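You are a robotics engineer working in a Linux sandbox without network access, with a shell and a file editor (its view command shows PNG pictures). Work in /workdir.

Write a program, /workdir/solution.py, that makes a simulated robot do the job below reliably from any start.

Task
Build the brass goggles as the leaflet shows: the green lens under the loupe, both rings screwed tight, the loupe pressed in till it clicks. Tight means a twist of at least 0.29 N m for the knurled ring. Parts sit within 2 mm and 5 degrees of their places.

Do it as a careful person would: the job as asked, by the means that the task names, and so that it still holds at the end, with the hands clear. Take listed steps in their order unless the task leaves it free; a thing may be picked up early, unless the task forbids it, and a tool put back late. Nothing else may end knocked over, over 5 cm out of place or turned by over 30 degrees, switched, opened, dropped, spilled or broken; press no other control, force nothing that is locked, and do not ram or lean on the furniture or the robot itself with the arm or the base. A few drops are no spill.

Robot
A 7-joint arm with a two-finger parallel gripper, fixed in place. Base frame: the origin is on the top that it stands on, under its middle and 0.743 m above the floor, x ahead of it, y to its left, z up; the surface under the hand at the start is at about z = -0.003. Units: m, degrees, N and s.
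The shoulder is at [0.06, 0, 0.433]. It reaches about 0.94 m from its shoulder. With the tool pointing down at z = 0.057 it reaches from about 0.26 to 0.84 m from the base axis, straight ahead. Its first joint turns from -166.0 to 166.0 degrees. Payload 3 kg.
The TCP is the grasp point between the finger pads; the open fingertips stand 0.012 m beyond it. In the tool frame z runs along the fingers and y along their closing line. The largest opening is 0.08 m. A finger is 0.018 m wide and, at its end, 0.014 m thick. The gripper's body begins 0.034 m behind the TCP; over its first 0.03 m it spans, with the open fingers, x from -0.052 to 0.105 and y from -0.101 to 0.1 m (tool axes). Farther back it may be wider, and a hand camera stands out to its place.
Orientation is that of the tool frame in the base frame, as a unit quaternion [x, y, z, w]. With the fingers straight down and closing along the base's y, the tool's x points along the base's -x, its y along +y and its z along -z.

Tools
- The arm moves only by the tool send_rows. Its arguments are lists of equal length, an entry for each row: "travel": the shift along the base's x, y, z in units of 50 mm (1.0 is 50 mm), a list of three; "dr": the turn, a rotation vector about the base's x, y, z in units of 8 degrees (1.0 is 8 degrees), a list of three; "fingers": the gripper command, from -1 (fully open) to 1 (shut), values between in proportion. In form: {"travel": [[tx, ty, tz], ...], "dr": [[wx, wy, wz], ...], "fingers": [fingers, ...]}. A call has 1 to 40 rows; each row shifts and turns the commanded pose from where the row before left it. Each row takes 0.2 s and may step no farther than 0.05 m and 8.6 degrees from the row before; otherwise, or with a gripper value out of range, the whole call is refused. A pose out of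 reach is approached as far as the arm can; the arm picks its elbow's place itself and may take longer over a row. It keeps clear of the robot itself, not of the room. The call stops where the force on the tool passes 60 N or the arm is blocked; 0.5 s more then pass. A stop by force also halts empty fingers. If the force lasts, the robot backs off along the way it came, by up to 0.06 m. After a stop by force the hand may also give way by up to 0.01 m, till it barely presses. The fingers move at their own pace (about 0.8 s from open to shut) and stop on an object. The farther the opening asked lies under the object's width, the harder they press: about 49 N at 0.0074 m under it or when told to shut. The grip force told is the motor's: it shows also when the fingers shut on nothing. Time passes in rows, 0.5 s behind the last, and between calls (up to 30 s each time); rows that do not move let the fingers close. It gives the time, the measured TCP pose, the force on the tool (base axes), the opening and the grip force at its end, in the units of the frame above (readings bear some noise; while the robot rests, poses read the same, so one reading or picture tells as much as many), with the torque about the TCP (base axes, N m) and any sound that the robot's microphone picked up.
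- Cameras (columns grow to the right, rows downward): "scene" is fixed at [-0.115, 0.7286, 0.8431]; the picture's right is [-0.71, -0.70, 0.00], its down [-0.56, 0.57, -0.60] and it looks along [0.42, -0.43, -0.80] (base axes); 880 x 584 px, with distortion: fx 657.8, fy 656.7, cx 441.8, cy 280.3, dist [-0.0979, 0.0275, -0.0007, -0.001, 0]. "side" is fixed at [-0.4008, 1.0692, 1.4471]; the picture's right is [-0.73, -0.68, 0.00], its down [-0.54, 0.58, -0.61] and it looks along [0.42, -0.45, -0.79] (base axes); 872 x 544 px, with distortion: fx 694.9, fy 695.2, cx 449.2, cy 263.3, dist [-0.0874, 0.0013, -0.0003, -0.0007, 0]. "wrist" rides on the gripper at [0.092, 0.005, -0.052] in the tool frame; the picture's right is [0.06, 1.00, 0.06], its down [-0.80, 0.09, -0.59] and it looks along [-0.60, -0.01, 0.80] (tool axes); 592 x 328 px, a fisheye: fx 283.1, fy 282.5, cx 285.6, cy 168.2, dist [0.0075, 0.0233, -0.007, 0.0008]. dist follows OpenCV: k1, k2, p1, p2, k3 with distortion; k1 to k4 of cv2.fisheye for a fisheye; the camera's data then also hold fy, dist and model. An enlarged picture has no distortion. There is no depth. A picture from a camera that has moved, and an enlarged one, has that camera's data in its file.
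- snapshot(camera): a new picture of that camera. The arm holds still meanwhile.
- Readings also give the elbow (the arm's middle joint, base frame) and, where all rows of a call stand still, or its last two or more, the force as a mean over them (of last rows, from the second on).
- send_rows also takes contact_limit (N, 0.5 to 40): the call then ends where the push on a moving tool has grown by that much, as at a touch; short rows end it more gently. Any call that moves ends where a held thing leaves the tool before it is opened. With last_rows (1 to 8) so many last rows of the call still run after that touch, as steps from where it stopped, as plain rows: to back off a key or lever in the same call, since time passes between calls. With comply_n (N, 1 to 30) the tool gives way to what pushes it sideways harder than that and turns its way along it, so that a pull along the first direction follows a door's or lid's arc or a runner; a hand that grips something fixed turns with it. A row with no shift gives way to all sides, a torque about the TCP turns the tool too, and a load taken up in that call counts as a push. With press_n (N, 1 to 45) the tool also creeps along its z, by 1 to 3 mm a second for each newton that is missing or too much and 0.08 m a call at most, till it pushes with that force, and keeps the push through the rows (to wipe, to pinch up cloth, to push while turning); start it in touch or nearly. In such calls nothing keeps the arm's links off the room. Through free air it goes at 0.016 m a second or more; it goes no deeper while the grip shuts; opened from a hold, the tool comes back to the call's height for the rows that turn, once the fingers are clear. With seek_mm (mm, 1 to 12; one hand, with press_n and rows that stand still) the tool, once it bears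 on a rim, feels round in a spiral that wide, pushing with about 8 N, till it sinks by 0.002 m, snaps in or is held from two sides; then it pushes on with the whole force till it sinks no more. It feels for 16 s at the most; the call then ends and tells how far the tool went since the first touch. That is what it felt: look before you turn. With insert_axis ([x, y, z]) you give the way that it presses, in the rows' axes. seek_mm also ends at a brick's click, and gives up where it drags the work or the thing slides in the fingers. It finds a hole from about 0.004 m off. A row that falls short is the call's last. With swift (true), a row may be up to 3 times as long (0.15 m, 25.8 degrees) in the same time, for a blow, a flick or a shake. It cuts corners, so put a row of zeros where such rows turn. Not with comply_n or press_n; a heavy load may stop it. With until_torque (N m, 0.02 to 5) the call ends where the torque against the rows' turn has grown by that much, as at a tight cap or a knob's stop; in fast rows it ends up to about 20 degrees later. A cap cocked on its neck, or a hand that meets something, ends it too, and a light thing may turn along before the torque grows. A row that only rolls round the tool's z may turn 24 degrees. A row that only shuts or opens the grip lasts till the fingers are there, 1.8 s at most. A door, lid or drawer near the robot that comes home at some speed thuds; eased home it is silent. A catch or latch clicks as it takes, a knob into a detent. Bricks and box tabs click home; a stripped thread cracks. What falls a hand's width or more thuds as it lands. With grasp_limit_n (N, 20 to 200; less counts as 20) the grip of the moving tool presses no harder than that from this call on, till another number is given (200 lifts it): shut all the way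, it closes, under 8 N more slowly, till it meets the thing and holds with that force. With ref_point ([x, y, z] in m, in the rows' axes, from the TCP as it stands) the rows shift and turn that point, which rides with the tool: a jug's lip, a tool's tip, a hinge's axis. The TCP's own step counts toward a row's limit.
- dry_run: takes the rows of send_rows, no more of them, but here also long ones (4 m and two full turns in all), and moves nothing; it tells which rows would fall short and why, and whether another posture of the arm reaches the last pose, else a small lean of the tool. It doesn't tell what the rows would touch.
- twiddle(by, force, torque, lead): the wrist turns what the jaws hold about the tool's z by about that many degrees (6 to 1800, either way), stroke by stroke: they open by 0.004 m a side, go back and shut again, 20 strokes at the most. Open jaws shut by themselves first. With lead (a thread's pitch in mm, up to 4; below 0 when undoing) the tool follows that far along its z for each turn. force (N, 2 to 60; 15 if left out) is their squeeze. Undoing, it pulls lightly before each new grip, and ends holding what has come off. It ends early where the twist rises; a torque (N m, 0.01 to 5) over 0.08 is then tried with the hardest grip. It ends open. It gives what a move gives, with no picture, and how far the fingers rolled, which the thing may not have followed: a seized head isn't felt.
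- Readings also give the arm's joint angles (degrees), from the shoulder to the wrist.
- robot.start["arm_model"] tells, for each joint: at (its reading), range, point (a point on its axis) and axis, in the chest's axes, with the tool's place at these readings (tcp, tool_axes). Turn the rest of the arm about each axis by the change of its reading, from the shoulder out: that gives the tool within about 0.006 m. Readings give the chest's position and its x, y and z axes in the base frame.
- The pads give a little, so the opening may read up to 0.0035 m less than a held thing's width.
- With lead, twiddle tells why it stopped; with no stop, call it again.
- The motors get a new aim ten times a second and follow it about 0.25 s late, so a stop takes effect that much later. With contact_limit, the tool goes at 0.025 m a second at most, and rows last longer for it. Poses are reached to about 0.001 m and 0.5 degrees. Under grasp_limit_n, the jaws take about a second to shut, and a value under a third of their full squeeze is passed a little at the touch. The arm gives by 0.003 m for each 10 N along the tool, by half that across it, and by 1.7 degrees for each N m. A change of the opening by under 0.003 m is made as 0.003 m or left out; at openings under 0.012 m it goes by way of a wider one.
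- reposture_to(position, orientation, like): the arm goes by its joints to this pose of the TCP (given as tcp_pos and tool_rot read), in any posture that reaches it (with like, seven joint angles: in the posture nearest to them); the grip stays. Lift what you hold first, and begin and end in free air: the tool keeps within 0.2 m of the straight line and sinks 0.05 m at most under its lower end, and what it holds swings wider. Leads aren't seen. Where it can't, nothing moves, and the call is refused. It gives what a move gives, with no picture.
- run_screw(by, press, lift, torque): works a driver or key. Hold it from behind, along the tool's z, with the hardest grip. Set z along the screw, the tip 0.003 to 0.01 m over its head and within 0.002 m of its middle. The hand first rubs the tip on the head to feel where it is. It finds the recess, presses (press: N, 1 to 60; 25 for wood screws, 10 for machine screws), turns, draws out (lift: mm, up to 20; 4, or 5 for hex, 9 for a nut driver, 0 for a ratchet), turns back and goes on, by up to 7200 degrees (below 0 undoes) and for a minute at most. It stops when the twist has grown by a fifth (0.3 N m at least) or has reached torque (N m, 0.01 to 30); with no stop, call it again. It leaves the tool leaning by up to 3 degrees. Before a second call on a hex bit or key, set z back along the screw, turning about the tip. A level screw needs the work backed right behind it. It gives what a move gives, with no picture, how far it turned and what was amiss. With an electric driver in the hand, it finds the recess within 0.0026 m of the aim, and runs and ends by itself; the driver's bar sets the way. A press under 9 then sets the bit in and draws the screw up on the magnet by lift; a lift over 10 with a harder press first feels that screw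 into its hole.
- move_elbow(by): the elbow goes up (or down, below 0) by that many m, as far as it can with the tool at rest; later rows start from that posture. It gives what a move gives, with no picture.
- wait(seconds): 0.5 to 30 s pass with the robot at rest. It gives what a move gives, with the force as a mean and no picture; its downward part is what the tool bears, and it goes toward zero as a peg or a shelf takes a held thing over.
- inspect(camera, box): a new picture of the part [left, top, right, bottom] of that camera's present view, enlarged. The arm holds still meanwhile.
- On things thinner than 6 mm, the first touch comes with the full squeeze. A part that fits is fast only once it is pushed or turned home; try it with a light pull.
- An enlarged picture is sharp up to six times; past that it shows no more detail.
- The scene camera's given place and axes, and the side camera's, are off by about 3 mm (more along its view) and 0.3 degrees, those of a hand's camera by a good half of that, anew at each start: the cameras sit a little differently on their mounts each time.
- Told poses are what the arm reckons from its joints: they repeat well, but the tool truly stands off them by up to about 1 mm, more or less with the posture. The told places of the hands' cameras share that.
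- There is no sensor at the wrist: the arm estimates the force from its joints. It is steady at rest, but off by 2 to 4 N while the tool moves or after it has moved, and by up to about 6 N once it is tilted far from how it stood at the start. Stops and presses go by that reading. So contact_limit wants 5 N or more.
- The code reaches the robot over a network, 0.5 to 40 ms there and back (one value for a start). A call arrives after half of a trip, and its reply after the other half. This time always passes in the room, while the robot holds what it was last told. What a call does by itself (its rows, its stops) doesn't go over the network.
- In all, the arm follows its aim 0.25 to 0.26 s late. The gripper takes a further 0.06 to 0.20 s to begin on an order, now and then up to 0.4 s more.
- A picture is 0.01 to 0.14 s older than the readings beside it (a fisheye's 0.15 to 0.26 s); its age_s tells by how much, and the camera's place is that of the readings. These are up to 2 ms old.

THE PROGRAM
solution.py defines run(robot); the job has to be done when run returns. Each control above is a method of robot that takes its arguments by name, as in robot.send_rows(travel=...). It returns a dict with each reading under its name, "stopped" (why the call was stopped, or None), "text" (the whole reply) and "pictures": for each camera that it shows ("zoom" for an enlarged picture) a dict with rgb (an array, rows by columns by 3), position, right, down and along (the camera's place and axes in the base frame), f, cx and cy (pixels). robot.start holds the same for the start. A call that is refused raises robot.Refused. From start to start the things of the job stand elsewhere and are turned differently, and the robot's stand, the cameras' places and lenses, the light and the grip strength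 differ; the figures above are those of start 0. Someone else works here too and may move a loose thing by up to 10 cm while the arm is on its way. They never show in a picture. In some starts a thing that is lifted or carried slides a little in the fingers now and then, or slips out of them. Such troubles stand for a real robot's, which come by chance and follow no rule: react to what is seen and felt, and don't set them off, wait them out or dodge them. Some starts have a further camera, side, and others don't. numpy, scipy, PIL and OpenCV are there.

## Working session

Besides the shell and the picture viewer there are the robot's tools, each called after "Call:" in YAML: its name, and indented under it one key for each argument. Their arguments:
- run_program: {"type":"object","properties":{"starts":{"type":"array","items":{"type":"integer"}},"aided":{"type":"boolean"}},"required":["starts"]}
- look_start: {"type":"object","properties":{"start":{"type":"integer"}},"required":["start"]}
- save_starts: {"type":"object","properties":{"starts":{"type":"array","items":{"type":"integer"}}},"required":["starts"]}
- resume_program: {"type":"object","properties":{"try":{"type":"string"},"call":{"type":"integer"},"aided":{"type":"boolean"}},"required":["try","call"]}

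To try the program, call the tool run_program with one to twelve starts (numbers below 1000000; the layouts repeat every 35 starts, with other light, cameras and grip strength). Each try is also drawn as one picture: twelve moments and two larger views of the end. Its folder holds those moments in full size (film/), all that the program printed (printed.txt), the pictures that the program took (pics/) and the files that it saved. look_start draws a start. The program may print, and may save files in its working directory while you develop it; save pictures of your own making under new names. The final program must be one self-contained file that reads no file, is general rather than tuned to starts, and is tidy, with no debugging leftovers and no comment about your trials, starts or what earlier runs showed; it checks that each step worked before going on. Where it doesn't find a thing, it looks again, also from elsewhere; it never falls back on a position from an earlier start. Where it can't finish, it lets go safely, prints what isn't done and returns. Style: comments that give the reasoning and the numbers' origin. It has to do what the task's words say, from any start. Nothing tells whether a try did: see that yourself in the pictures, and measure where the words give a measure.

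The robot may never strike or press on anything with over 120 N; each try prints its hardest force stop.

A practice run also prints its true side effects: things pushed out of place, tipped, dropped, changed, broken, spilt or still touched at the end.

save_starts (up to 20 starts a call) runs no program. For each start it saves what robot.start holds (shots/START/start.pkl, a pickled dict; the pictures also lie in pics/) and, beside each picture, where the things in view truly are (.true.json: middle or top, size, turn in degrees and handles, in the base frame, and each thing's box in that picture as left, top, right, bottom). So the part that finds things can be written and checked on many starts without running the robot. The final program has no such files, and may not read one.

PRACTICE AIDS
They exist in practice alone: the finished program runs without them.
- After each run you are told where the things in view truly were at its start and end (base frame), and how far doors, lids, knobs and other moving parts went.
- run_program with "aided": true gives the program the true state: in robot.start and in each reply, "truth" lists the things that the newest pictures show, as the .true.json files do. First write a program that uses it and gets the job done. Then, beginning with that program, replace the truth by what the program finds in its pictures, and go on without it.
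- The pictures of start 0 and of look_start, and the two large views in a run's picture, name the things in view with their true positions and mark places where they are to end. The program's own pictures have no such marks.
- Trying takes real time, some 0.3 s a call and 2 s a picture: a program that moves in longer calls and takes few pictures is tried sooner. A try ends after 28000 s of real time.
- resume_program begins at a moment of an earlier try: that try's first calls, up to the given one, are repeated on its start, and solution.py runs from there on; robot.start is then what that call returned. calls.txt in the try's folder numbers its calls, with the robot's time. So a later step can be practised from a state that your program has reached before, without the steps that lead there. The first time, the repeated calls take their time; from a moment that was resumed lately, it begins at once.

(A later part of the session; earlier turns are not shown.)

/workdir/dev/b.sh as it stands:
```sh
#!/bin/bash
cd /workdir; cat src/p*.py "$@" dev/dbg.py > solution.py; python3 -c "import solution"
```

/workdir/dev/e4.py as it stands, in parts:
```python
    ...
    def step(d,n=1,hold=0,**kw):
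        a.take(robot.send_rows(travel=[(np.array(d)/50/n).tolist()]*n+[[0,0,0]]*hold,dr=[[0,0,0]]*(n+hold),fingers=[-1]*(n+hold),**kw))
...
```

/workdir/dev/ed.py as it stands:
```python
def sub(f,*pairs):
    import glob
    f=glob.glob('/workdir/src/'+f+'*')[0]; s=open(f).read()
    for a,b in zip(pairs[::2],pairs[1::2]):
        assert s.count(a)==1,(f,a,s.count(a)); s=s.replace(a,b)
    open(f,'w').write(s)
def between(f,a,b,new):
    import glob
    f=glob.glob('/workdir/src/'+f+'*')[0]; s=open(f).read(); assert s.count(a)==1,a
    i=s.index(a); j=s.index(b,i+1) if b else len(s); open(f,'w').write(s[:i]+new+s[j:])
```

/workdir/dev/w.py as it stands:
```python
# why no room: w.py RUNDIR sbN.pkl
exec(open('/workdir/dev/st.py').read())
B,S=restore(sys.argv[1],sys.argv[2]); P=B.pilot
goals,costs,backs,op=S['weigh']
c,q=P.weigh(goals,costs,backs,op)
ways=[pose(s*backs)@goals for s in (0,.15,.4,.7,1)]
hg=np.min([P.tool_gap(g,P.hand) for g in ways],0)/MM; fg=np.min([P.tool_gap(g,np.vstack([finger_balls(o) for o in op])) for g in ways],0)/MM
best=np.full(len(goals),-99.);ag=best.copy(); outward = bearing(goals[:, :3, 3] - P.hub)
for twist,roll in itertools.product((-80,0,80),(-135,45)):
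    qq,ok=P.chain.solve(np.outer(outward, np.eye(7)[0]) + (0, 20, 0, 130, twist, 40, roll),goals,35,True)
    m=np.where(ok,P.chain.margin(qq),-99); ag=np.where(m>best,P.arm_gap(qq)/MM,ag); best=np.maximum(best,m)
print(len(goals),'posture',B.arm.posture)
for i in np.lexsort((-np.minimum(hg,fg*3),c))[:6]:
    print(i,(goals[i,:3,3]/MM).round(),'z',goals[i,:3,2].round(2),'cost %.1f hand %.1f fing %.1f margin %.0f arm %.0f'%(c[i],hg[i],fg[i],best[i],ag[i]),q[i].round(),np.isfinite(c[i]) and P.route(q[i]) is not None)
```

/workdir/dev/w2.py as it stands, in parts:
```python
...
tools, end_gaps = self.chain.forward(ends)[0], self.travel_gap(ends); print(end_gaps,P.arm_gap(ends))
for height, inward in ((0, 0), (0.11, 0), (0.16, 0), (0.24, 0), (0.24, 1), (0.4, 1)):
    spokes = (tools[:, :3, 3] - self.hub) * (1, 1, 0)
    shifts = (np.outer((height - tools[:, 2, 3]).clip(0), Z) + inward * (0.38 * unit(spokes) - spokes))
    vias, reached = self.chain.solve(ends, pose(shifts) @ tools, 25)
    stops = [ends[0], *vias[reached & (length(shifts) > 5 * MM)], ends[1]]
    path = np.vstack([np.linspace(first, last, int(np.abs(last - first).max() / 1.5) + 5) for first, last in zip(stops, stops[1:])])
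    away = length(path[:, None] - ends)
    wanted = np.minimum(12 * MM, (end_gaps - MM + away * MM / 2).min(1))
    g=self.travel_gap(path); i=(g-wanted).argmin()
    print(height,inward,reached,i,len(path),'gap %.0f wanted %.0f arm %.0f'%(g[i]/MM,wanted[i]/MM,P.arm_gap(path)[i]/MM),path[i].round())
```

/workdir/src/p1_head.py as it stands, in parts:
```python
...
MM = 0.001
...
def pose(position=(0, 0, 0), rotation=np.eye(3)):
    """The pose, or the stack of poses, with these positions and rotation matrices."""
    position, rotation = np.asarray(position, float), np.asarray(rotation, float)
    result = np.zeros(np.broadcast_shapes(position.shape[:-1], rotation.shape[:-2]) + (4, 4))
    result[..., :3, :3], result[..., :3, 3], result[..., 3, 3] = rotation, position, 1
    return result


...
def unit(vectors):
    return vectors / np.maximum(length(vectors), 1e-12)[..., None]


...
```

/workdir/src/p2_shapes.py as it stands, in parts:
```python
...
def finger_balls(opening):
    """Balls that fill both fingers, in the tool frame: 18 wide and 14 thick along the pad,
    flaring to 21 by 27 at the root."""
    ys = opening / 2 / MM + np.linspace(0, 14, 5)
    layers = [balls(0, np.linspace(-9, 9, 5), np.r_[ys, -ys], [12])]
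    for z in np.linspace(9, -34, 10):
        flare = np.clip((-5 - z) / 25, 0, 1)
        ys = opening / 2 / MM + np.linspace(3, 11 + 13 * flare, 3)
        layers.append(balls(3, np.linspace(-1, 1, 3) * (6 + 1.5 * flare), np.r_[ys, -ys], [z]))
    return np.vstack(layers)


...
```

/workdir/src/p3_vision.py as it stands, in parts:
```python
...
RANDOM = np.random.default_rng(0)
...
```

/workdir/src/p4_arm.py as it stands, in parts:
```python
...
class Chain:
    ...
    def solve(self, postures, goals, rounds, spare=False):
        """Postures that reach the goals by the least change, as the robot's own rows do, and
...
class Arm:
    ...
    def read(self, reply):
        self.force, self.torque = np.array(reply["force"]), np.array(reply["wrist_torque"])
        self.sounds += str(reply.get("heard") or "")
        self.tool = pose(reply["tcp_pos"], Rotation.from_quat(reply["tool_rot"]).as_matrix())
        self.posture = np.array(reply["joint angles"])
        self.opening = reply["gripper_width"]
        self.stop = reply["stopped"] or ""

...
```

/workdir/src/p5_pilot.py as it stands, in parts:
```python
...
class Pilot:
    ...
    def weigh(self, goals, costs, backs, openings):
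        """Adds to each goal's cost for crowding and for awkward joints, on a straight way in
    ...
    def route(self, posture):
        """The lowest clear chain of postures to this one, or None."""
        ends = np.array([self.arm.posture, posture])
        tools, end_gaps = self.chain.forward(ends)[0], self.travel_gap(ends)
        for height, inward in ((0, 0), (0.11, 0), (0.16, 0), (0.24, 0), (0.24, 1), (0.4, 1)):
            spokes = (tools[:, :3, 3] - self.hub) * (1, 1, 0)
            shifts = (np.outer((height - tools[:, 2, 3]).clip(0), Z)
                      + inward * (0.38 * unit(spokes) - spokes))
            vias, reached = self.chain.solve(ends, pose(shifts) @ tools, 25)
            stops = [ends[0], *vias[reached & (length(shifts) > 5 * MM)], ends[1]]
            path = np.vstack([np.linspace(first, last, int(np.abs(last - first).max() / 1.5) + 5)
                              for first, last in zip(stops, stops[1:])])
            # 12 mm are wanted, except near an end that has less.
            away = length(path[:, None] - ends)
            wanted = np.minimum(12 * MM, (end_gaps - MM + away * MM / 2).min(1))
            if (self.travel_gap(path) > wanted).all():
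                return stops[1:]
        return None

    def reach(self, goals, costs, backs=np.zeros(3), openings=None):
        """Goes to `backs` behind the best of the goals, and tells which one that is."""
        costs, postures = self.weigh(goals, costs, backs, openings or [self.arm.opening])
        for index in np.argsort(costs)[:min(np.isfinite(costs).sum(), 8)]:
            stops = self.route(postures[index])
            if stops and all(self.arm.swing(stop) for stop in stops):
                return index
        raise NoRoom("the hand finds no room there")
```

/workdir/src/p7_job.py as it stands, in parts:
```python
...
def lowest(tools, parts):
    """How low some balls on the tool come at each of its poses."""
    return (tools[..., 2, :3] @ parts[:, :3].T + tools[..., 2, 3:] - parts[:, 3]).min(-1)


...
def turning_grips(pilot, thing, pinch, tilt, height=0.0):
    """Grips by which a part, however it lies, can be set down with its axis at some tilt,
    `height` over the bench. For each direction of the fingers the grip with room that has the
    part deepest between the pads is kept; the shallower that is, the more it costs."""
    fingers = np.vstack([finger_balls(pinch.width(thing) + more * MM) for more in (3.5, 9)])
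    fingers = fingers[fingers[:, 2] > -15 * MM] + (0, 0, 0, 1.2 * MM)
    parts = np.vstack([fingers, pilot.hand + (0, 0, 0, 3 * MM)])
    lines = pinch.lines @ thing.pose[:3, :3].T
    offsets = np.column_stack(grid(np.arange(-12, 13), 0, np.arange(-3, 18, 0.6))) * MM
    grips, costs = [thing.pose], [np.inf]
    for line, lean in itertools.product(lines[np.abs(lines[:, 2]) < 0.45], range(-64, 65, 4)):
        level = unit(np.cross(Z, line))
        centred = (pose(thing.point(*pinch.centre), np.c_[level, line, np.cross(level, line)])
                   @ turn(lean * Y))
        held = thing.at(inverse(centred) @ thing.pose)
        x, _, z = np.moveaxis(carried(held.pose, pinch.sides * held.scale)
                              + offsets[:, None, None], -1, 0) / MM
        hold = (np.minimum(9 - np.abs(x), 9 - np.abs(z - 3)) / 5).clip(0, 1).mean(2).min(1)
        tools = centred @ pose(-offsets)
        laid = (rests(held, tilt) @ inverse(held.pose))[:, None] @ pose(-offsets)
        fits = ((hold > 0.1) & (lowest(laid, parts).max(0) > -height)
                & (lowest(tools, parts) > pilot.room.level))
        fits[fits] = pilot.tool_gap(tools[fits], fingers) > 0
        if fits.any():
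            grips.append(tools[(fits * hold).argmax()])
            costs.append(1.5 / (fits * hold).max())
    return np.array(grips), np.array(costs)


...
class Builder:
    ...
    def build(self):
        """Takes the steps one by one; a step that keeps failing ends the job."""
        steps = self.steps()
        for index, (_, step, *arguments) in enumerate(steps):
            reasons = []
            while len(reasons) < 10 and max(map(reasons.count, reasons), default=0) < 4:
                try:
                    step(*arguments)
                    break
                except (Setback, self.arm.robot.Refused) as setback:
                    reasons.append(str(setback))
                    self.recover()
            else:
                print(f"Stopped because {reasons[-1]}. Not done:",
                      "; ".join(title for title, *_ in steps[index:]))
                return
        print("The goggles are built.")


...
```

```bash
cd /workdir && python3 - <<'E'
exec(open('/workdir/dev/ed.py').read())
sub('p5','''        """The lowest clear chain of postures to this one, or None."""''','''        """A clear chain of postures to this one, or None. Low ways are tried first, so that what
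        slips out doesn't fall far; then higher ones nearer the hub, with the elbow anyhow."""''',
'''        for height, inward in ((0, 0), (0.11, 0), (0.16, 0), (0.24, 0), (0.24, 1), (0.4, 1)):
            spokes = (tools[:, :3, 3] - self.hub) * (1, 1, 0)
            shifts = (np.outer((height - tools[:, 2, 3]).clip(0), Z)
                      + inward * (0.38 * unit(spokes) - spokes))
            vias, reached = self.chain.solve(ends, pose(shifts) @ tools, 25)
''','''        spokes = (tools[:, :3, 3] - self.hub) * (1, 1, 0)
        for attempt, height in enumerate([0, 0.11, 0.16, 0.24, *np.linspace(0.16, 0.4, 30)]):
            chance = RANDOM.random((2, 1)) * (attempt > 3)
            shifts = (np.outer((height - tools[:, 2, 3]).clip(0), Z)
                      + chance * (0.38 * unit(spokes) - spokes))
            seeds = ends + (attempt > 3) * RANDOM.normal(0, 20, ends.shape)
            vias, reached = self.chain.solve(seeds, pose(shifts) @ tools, 25, spare=attempt > 3)
''',
'''        costs, postures = self.weigh(goals, costs, backs, openings or [self.arm.opening])
''','''        costs = costs + self.whim * RANDOM.random(len(goals))
        costs, postures = self.weigh(goals, costs, backs, openings or [self.arm.opening])
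''',
'''in the tool frame

''','''in the tool frame
        self.whim = 0           # chance's share in a choice, lest one that failed be made again

''')
sub('p7','''                try:
                    step(*arguments)''','''                self.pilot.whim = 2 * len(reasons)
                try:
                    step(*arguments)''',
'''        fits = ((hold > 0.1) & (lowest(laid, parts).max(0) > -height)
                & (lowest(tools, parts) > pilot.room.level))
''','''        fits = ((hold > 0.1) & (lowest(laid, parts).max(0) > -height)
                & (lowest(tools, parts) > pilot.room.level))
''','pilot.hand + (0, 0, 0, 3 * MM)','pilot.hand + (0, 0, 0, 6 * MM)')
E
python3 dev/w.py runs/016_start3 sb132.pkl | head -2; dev/b.sh
```

```text
4 posture [ 49.   38.9  15.2 141.4  76.7  38.7   3.3]
1 [364. 210.  48.] z [ 0.32 -0.59 -0.74] cost 1.8 hand 24.9 fing 6.9 margin 27 arm 56 [126.  69. -52. 143.  48.  33.  91.] False
```

Call:
run_program:
  starts: [108,109,110,111,113,114,115,121,136,137]

```text
start 108: the program ran to its end; ended at 986 s after 578 calls; force stops 0; side effects: none; picture: runs/017_start108/film.png
truly, at the start (base frame, m): red lens middle [0.266, 0.206, -0.001], turned -68.0 degrees; lens guard middle [0.398, 0.403, -0.003], turned 167.0 degrees; green lens middle [0.24, 0.321, -0.001], turned 100.0 degrees; lens guard middle [0.363, 0.554, -0.003], turned -172.0 degrees; knurled ring middle [0.297, 0.737, 0.001], turned 68.0 degrees; knurled ring middle [0.104, 0.48, 0.001], turned -71.0 degrees; clip-on loupe middle [0.392, 0.533, 0.005], turned -146.0 degrees; goggle frame middle [0.285, 0.488, 0.015], turned -93.0 degrees
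truly, at the end (base frame, m): red lens middle [0.285, 0.524, 0.028], turned 64.0 degrees; lens guard middle [0.28, 0.453, 0.033], turned -154.0 degrees; green lens middle [0.28, 0.453, 0.028], turned 138.0 degrees; lens guard middle [0.285, 0.524, 0.033], turned 153.0 degrees; knurled ring middle [0.284, 0.524, 0.032], turned -23.0 degrees; knurled ring middle [0.28, 0.453, 0.032], turned -169.0 degrees; clip-on loupe middle [0.288, 0.443, 0.035], turned -94.0 degrees; goggle frame middle [0.285, 0.488, 0.015], turned -94.0 degrees; leaflet middle [0.562, 0.433, 0.129], turned -92.0 degrees
The goggles are built.

start 109: the program ran to its end; ended at 823 s after 473 calls; force stops 0; side effects: none; picture: runs/017_start109/film.png
truly, at the start (base frame, m): red lens middle [0.265, 0.413, 0.004], turned 98.0 degrees; lens guard middle [0.174, 0.22, 0.002], turned -127.0 degrees; green lens middle [0.113, 0.406, 0.004], turned -101.0 degrees; lens guard middle [0.571, 0.204, 0.002], turned -93.0 degrees; knurled ring middle [0.446, 0.173, 0.006], turned 132.0 degrees; knurled ring middle [0.449, 0.335, 0.006], turned -37.0 degrees; clip-on loupe middle [0.7, 0.149, 0.007], turned -162.0 degrees; offcut box middle [-0.043, 0.36, 0.025], turned 143.0 degrees; leaflet middle [0.387, 0.578, 0.134], turned -4.0 degrees; dye box middle [-0.041, 0.63, 0.041], turned -23.0 degrees; goggle frame middle [0.396, 0.274, 0.021], turned -7.0 degrees
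truly, at the end (base frame, m): red lens middle [0.36, 0.277, 0.033], turned 62.0 degrees; lens guard middle [0.36, 0.276, 0.039], turned 173.0 degrees; green lens middle [0.433, 0.267, 0.033], turned -154.0 degrees; lens guard middle [0.433, 0.268, 0.039], turned -66.0 degrees; knurled ring middle [0.433, 0.268, 0.037], turned 32.0 degrees; knurled ring middle [0.36, 0.276, 0.037], turned -138.0 degrees; clip-on loupe middle [0.443, 0.276, 0.041], turned -7.0 degrees; goggle frame middle [0.397, 0.275, 0.021], turned -7.0 degrees; leaflet middle [0.387, 0.578, 0.134], turned -4.0 degrees
The goggles are built.

start 110: the program ran to its end; ended at 1238 s after 672 calls; force stops 0; side effects: none; picture: runs/017_start110/film.png
truly, at the start (base frame, m): red lens middle [0.209, 0.605, 0.001], turned -116.0 degrees; lens guard middle [0.384, 0.48, -0.002], turned -117.0 degrees; green lens middle [0.415, 0.17, 0.001], turned -37.0 degrees; lens guard middle [0.318, 0.03, -0.002], turned -57.0 degrees; knurled ring middle [0.399, 0.63, 0.003], turned -107.0 degrees; knurled ring middle [0.31, 0.199, 0.003], turned 138.0 degrees; clip-on loupe middle [0.373, 0.524, 0.004], turned -171.0 degrees; goggle frame middle [0.267, 0.373, 0.019], turned -83.0 degrees
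truly, at the end (base frame, m): red lens middle [0.259, 0.414, 0.033], turned -113.0 degrees; lens guard middle [0.259, 0.413, 0.039], turned -143.0 degrees; green lens middle [0.267, 0.333, 0.033], turned -16.0 degrees; lens guard middle [0.268, 0.333, 0.039], turned -85.0 degrees; knurled ring middle [0.26, 0.414, 0.038], turned 34.0 degrees; knurled ring middle [0.268, 0.333, 0.038], turned -73.0 degrees; clip-on loupe middle [0.279, 0.324, 0.041], turned -84.0 degrees; goggle frame middle [0.267, 0.374, 0.019], turned -84.0 degrees; leaflet middle [0.56, 0.402, 0.119], turned -86.0 degrees
The goggles are built.

start 111: the program ran to its end; ended at 827 s after 445 calls; force stops 0; side effects: none; picture: runs/017_start111/film.png
truly, at the start (base frame, m): red lens middle [0.244, 0.652, 0.008], turned 99.0 degrees; lens guard middle [0.305, 0.075, 0.005], turned -7.0 degrees; green lens middle [0.461, 0.018, 0.008], turned -67.0 degrees; lens guard middle [0.087, 0.408, 0.005], turned -137.0 degrees; knurled ring middle [0.256, 0.517, 0.009], turned 149.0 degrees; knurled ring middle [0.147, 0.442, 0.009], turned -109.0 degrees; clip-on loupe middle [0.497, 0.048, 0.01], turned -139.0 degrees; leaflet middle [0.529, 0.429, 0.129], turned -92.0 degrees; goggle frame middle [0.294, 0.335, 0.026], turned -90.0 degrees
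truly, at the end (base frame, m): red lens middle [0.292, 0.376, 0.04], turned 89.0 degrees; lens guard middle [0.292, 0.376, 0.046], turned -31.0 degrees; green lens middle [0.291, 0.296, 0.04], turned -17.0 degrees; lens guard middle [0.29, 0.295, 0.046], turned -151.0 degrees; knurled ring middle [0.291, 0.377, 0.044], turned 55.0 degrees; knurled ring middle [0.291, 0.295, 0.044], turned 134.0 degrees; clip-on loupe middle [0.301, 0.285, 0.048], turned -91.0 degrees; goggle frame middle [0.294, 0.336, 0.026], turned -90.0 degrees; leaflet middle [0.529, 0.429, 0.129], turned -92.0 degrees
The goggles are built.

start 113: the program ran to its end; ended at 983 s after 572 calls; force stops 0; side effects: none; picture: runs/017_start113/film.png
truly, at the start (base frame, m): red lens middle [0.438, 0.36, 0.003], turned -18.0 degrees; lens guard middle [0.286, 0.587, 0.0], turned 65.0 degrees; green lens middle [0.21, 0.467, 0.003], turned 95.0 degrees; lens guard middle [0.409, 0.639, 0.0], turned 33.0 degrees; knurled ring middle [0.391, 0.053, 0.004], turned 118.0 degrees; knurled ring middle [0.4, 0.211, 0.004], turned -156.0 degrees; clip-on loupe middle [0.336, 0.146, 0.006], turned 8.0 degrees; goggle frame middle [0.323, 0.422, 0.02], turned -91.0 degrees
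truly, at the end (base frame, m): red lens middle [0.321, 0.46, 0.034], turned -1.0 degrees; lens guard middle [0.321, 0.46, 0.039], turned 31.0 degrees; green lens middle [0.319, 0.382, 0.034], turned 84.0 degrees; lens guard middle [0.319, 0.382, 0.039], turned 28.0 degrees; knurled ring middle [0.321, 0.46, 0.038], turned -179.0 degrees; knurled ring middle [0.319, 0.382, 0.038], turned -70.0 degrees; clip-on loupe middle [0.329, 0.373, 0.042], turned -93.0 degrees; goggle frame middle [0.323, 0.421, 0.02], turned -91.0 degrees; leaflet middle [0.631, 0.507, 0.133], turned -90.0 degrees
The goggles are built.

start 114: the program ran to its end; ended at 748 s after 421 calls; force stops 0; side effects: none; picture: runs/017_start114/film.png
truly, at the start (base frame, m): red lens middle [0.24, 0.702, 0.003], turned 33.0 degrees; lens guard middle [0.063, 0.485, 0.0], turned 4.0 degrees; green lens middle [0.354, 0.469, 0.003], turned -126.0 degrees; lens guard middle [0.353, 0.313, 0.0], turned -106.0 degrees; knurled ring middle [0.072, 0.616, 0.004], turned -16.0 degrees; knurled ring middle [0.137, 0.458, 0.004], turned 164.0 degrees; clip-on loupe middle [0.125, 0.341, 0.006], turned -15.0 degrees; goggle frame middle [0.237, 0.488, 0.02], turned -89.0 degrees
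truly, at the end (base frame, m): red lens middle [0.234, 0.526, 0.033], turned 23.0 degrees; lens guard middle [0.234, 0.526, 0.038], turned -26.0 degrees; green lens middle [0.234, 0.451, 0.033], turned -124.0 degrees; lens guard middle [0.234, 0.451, 0.038], turned -90.0 degrees; knurled ring middle [0.234, 0.526, 0.037], turned -146.0 degrees; knurled ring middle [0.234, 0.451, 0.037], turned 37.0 degrees; clip-on loupe middle [0.243, 0.442, 0.04], turned -90.0 degrees; goggle frame middle [0.237, 0.488, 0.02], turned -90.0 degrees; leaflet middle [0.532, 0.481, 0.126], turned -84.0 degrees
The goggles are built.

start 115: the program ran to its end; ended at 846 s after 465 calls; force stops 0; side effects: none; picture: runs/017_start115/film.png
truly, at the start (base frame, m): red lens middle [0.431, -0.083, 0.0], turned 78.0 degrees; lens guard middle [0.735, 0.265, -0.002], turned 170.0 degrees; green lens middle [0.614, 0.075, 0.0], turned 142.0 degrees; lens guard middle [0.649, 0.031, -0.002], turned -112.0 degrees; knurled ring middle [0.396, 0.23, 0.002], turned 11.0 degrees; knurled ring middle [0.329, 0.123, 0.002], turned -80.0 degrees; clip-on loupe middle [0.374, -0.089, 0.003], turned 59.0 degrees; goggle frame middle [0.53, 0.111, 0.017], turned -137.0 degrees
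truly, at the end (base frame, m): red lens middle [0.554, 0.137, 0.029], turned 91.0 degrees; lens guard middle [0.554, 0.137, 0.034], turned 163.0 degrees; green lens middle [0.5, 0.088, 0.029], turned 157.0 degrees; lens guard middle [0.5, 0.088, 0.034], turned -77.0 degrees; knurled ring middle [0.501, 0.088, 0.033], turned -171.0 degrees; knurled ring middle [0.554, 0.137, 0.033], turned -58.0 degrees; clip-on loupe middle [0.5, 0.075, 0.037], turned -136.0 degrees; goggle frame middle [0.529, 0.111, 0.017], turned -137.0 degrees; leaflet middle [0.775, -0.066, 0.131], turned -139.0 degrees
The goggles are built.

start 121: the program ran to its end; ended at 506 s after 255 calls; force stops 0; side effects: none; picture: runs/017_start121/film.png
truly, at the start (base frame, m): red lens middle [0.267, -0.323, 0.008], turned -163.0 degrees; lens guard middle [0.186, -0.102, 0.006], turned 66.0 degrees; green lens middle [0.157, -0.196, 0.008], turned -50.0 degrees; lens guard middle [0.374, -0.123, 0.006], turned -30.0 degrees; knurled ring middle [0.297, 0.138, 0.01], turned -48.0 degrees; knurled ring middle [0.373, -0.483, 0.01], turned -82.0 degrees; clip-on loupe middle [0.188, -0.436, 0.011], turned -115.0 degrees; leaflet middle [0.554, -0.053, 0.125], turned -87.0 degrees; goggle frame middle [0.282, -0.091, 0.027], turned -93.0 degrees; rivet box middle [0.279, -0.602, 0.024], turned -6.0 degrees
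truly, at the end (base frame, m): red lens middle [0.282, -0.051, 0.041], turned -102.0 degrees; lens guard middle [0.186, -0.102, 0.006], turned 66.0 degrees; green lens middle [0.277, -0.132, 0.041], turned -38.0 degrees; lens guard middle [0.277, -0.132, 0.046], turned -34.0 degrees; knurled ring middle [0.297, 0.138, 0.01], turned -48.0 degrees; knurled ring middle [0.373, -0.483, 0.01], turned -82.0 degrees; clip-on loupe middle [0.188, -0.436, 0.011], turned -115.0 degrees; goggle frame middle [0.282, -0.092, 0.027], turned -94.0 degrees; leaflet middle [0.554, -0.053, 0.125], turned -87.0 degrees
Stopped because the hand cannot get at the second guard. Not done: put a guard over the red lens; screw a ring over the green lens; screw a ring over the red lens; click the loupe in; take the hand away

start 136: the program ran to its end; ended at 837 s after 479 calls; force stops 0; side effects: none; picture: runs/017_start136/film.png
truly, at the start (base frame, m): red lens middle [0.527, 0.239, 0.004], turned 102.0 degrees; lens guard middle [0.184, -0.045, 0.001], turned 36.0 degrees; green lens middle [0.61, 0.116, 0.004], turned -62.0 degrees; lens guard middle [0.527, 0.019, 0.001], turned 97.0 degrees; knurled ring middle [0.418, 0.316, 0.006], turned -159.0 degrees; knurled ring middle [0.712, 0.108, 0.006], turned 99.0 degrees; clip-on loupe middle [0.244, -0.212, 0.006], turned -30.0 degrees; goggle frame middle [0.437, 0.089, 0.022], turned -133.0 degrees
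truly, at the end (base frame, m): red lens middle [0.461, 0.118, 0.035], turned 95.0 degrees; lens guard middle [0.461, 0.119, 0.041], turned -13.0 degrees; green lens middle [0.407, 0.062, 0.035], turned -42.0 degrees; lens guard middle [0.407, 0.062, 0.041], turned 105.0 degrees; knurled ring middle [0.407, 0.062, 0.039], turned -48.0 degrees; knurled ring middle [0.461, 0.118, 0.039], turned -92.0 degrees; clip-on loupe middle [0.407, 0.049, 0.043], turned -133.0 degrees; goggle frame middle [0.436, 0.088, 0.022], turned -134.0 degrees; leaflet middle [0.584, -0.163, 0.12], turned -130.0 degrees
The goggles are built.

start 137: the program ran to its end; ended at 845 s after 451 calls; force stops 0; side effects: none; picture: runs/017_start137/film.png
truly, at the start (base frame, m): red lens middle [0.038, -0.326, 0.008], turned -125.0 degrees; lens guard middle [0.154, -0.638, 0.005], turned 136.0 degrees; green lens middle [0.474, -0.574, 0.008], turned -99.0 degrees; lens guard middle [-0.006, -0.565, 0.005], turned -153.0 degrees; knurled ring middle [0.322, -0.774, 0.009], turned 106.0 degrees; knurled ring middle [0.06, -0.598, 0.009], turned 42.0 degrees; clip-on loupe middle [0.128, -0.341, 0.01], turned -14.0 degrees; gold filament spool middle [-0.323, -0.463, 0.031], turned 129.0 degrees; leaflet middle [-0.026, -0.742, 0.133], turned 136.0 degrees; rivet box middle [-0.186, -0.266, 0.024], turned -125.0 degrees; goggle frame middle [0.199, -0.547, 0.026], turned 139.0 degrees
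truly, at the end (base frame, m): red lens middle [0.232, -0.572, 0.04], turned -27.0 degrees; lens guard middle [0.171, -0.518, 0.046], turned 143.0 degrees; green lens middle [0.171, -0.518, 0.04], turned -123.0 degrees; lens guard middle [0.232, -0.572, 0.046], turned -107.0 degrees; knurled ring middle [0.232, -0.572, 0.045], turned -78.0 degrees; knurled ring middle [0.171, -0.518, 0.045], turned 92.0 degrees; clip-on loupe middle [0.157, -0.519, 0.048], turned 138.0 degrees; goggle frame middle [0.2, -0.547, 0.026], turned 138.0 degrees; leaflet middle [-0.026, -0.742, 0.133], turned 136.0 degrees
The goggles are built.
```

```bash
cd /workdir; python3 dev/sum.py 017
```

```text
017_start108 OK 1577s miss2 low [0.57, 0.61] [@115 noroom] thud@117(-0.6) LAY@204 T0.69 T0.82 [@474 part slipped out of the fingers] rss260 cpu262
017_start109 OK 1568s miss3 low [0.65, 0.75] @186 second guard [-1.2 -0. -1.5] tilt0.3 T0.09 T0.87 @292 first ring [ 0.7 1.3 -1.6] tilt1.0 T0.79 snap@465(0.3) rss271 cpu257
017_start110 OK 1853s miss2 low [0.74, 0.74] [@179 second guard has shifted] [@183 noroom] LAY@183 LAY@212 LAY@239 LAY@271 [@279 part slipped out of the fingers] T0.66 T0.83 [@462 noroom] LAY@462 LAY@494 ... LAY@579 snap@663(1.8) rss296 cpu388
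017_start111 OK 1589s miss0 low [0.57, 0.77] T0.96 T0.90 [@335 noroom] LAY@335 snap@428(1.6) @435 loupe [2.4 0.1 1. ] tilt0.7 rss279 cpu267
017_start113 OK 1550s miss0 low [0.55, 0.72] T0.60 @279 second ring [ 0.6 -0. -1.6] tilt0.3 T0.73 [@330 noroom] LAY@330 [@434 loupe does not go into its seat] [@482 part slipped out of the fingers] snap@564(21.6) rss263 cpu273
017_start114 OK 1188s miss0 low [0.6, 0.76] T0.77 T0.82 snap@413(29.8) rss268 cpu217
017_start115 OK 1603s miss0 low [0.6, 0.65] T0.65 [@317 part slipped out of the fingers] T0.65 snap@448(18.3) @455 loupe [-0.7 -1. -1.6] tilt0.7 rss271 cpu262
017_start121 Stopped because the hand cannot get at the second guard. Not 877s miss0 low [0.74, 0.77] [@152 part slipped out of the fingers] @177 red lens [-5. 0.4 4.7] tilt41.7 [@243 noroom] LAY@243 [@243 hand cannot get at the second guard] [@246 noroom] LAY@246 [@246 hand cannot get at the second guard] [@249 noroom] LAY@249 [@249 hand cannot get at the second guard] [@252 noroom] LAY@252 [@252 hand cannot get at the second guard] rss299 cpu239
017_start136 OK 1610s miss1 low [0.57, 0.72] [@105 green lens is no longer where it was] T1.00 T0.68 snap@469(-0.9) rss283 cpu285
017_start137 OK 1558s miss0 low [0.69, 0.75] T0.82 [@266 noroom] LAY@266 T0.72 snap@434(9.1) @441 loupe [1.2 0.3 0.5] tilt0.4 rss294 cpu277
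```

```bash
cd /workdir && wc -l src/*.py && ls dev runs | head -120
```

```text
   95 src/p1_head.py
  216 src/p2_shapes.py
  504 src/p3_vision.py
  153 src/p4_arm.py
  166 src/p5_pilot.py
  214 src/p6_scout.py
  452 src/p7_job.py
 1800 total
dev:
b.sh
base.py
c1.py
dbg.py
e1.py
e2.py
e3.py
e4.py
e5.py
ed.py
g1.py
g2.py
g3.py
g4.py
geo.py
h1.py
k1.py
l1.py
l2.py
last.py
lib.py
lv.py
mont.py
p1.py
r1.py
s1.py
s2.py
src_014
src_015
st.py
sum.py
t1.py
t2.py
top.py
v.sh
w.py
w2.py
x1.py
x2.py

runs:
003_start0
004_start0
005_start0
006_start0
007_start0
008_start0
008_start1
008_start12
008_start16
008_start18
008_start2
008_start25
008_start31
008_start33
008_start7
009_start0
009_start12
009_start31
010_start0
010_start2
011_start0
012_start0
013_start0
014_start1
014_start12
014_start2
014_start25
014_start3
014_start31
014_start33
014_start7
015_start1
015_start16
015_start2
015_start20
015_start25
015_start3
015_start31
015_start32
015_start33
015_start7
016_start1
016_start16
016_start2
016_start20
016_start25
016_start3
016_start31
016_start7
017_start108
017_start109
017_start110
017_start111
017_start113
017_start114
017_start115
017_start121
017_start136
017_start137
```

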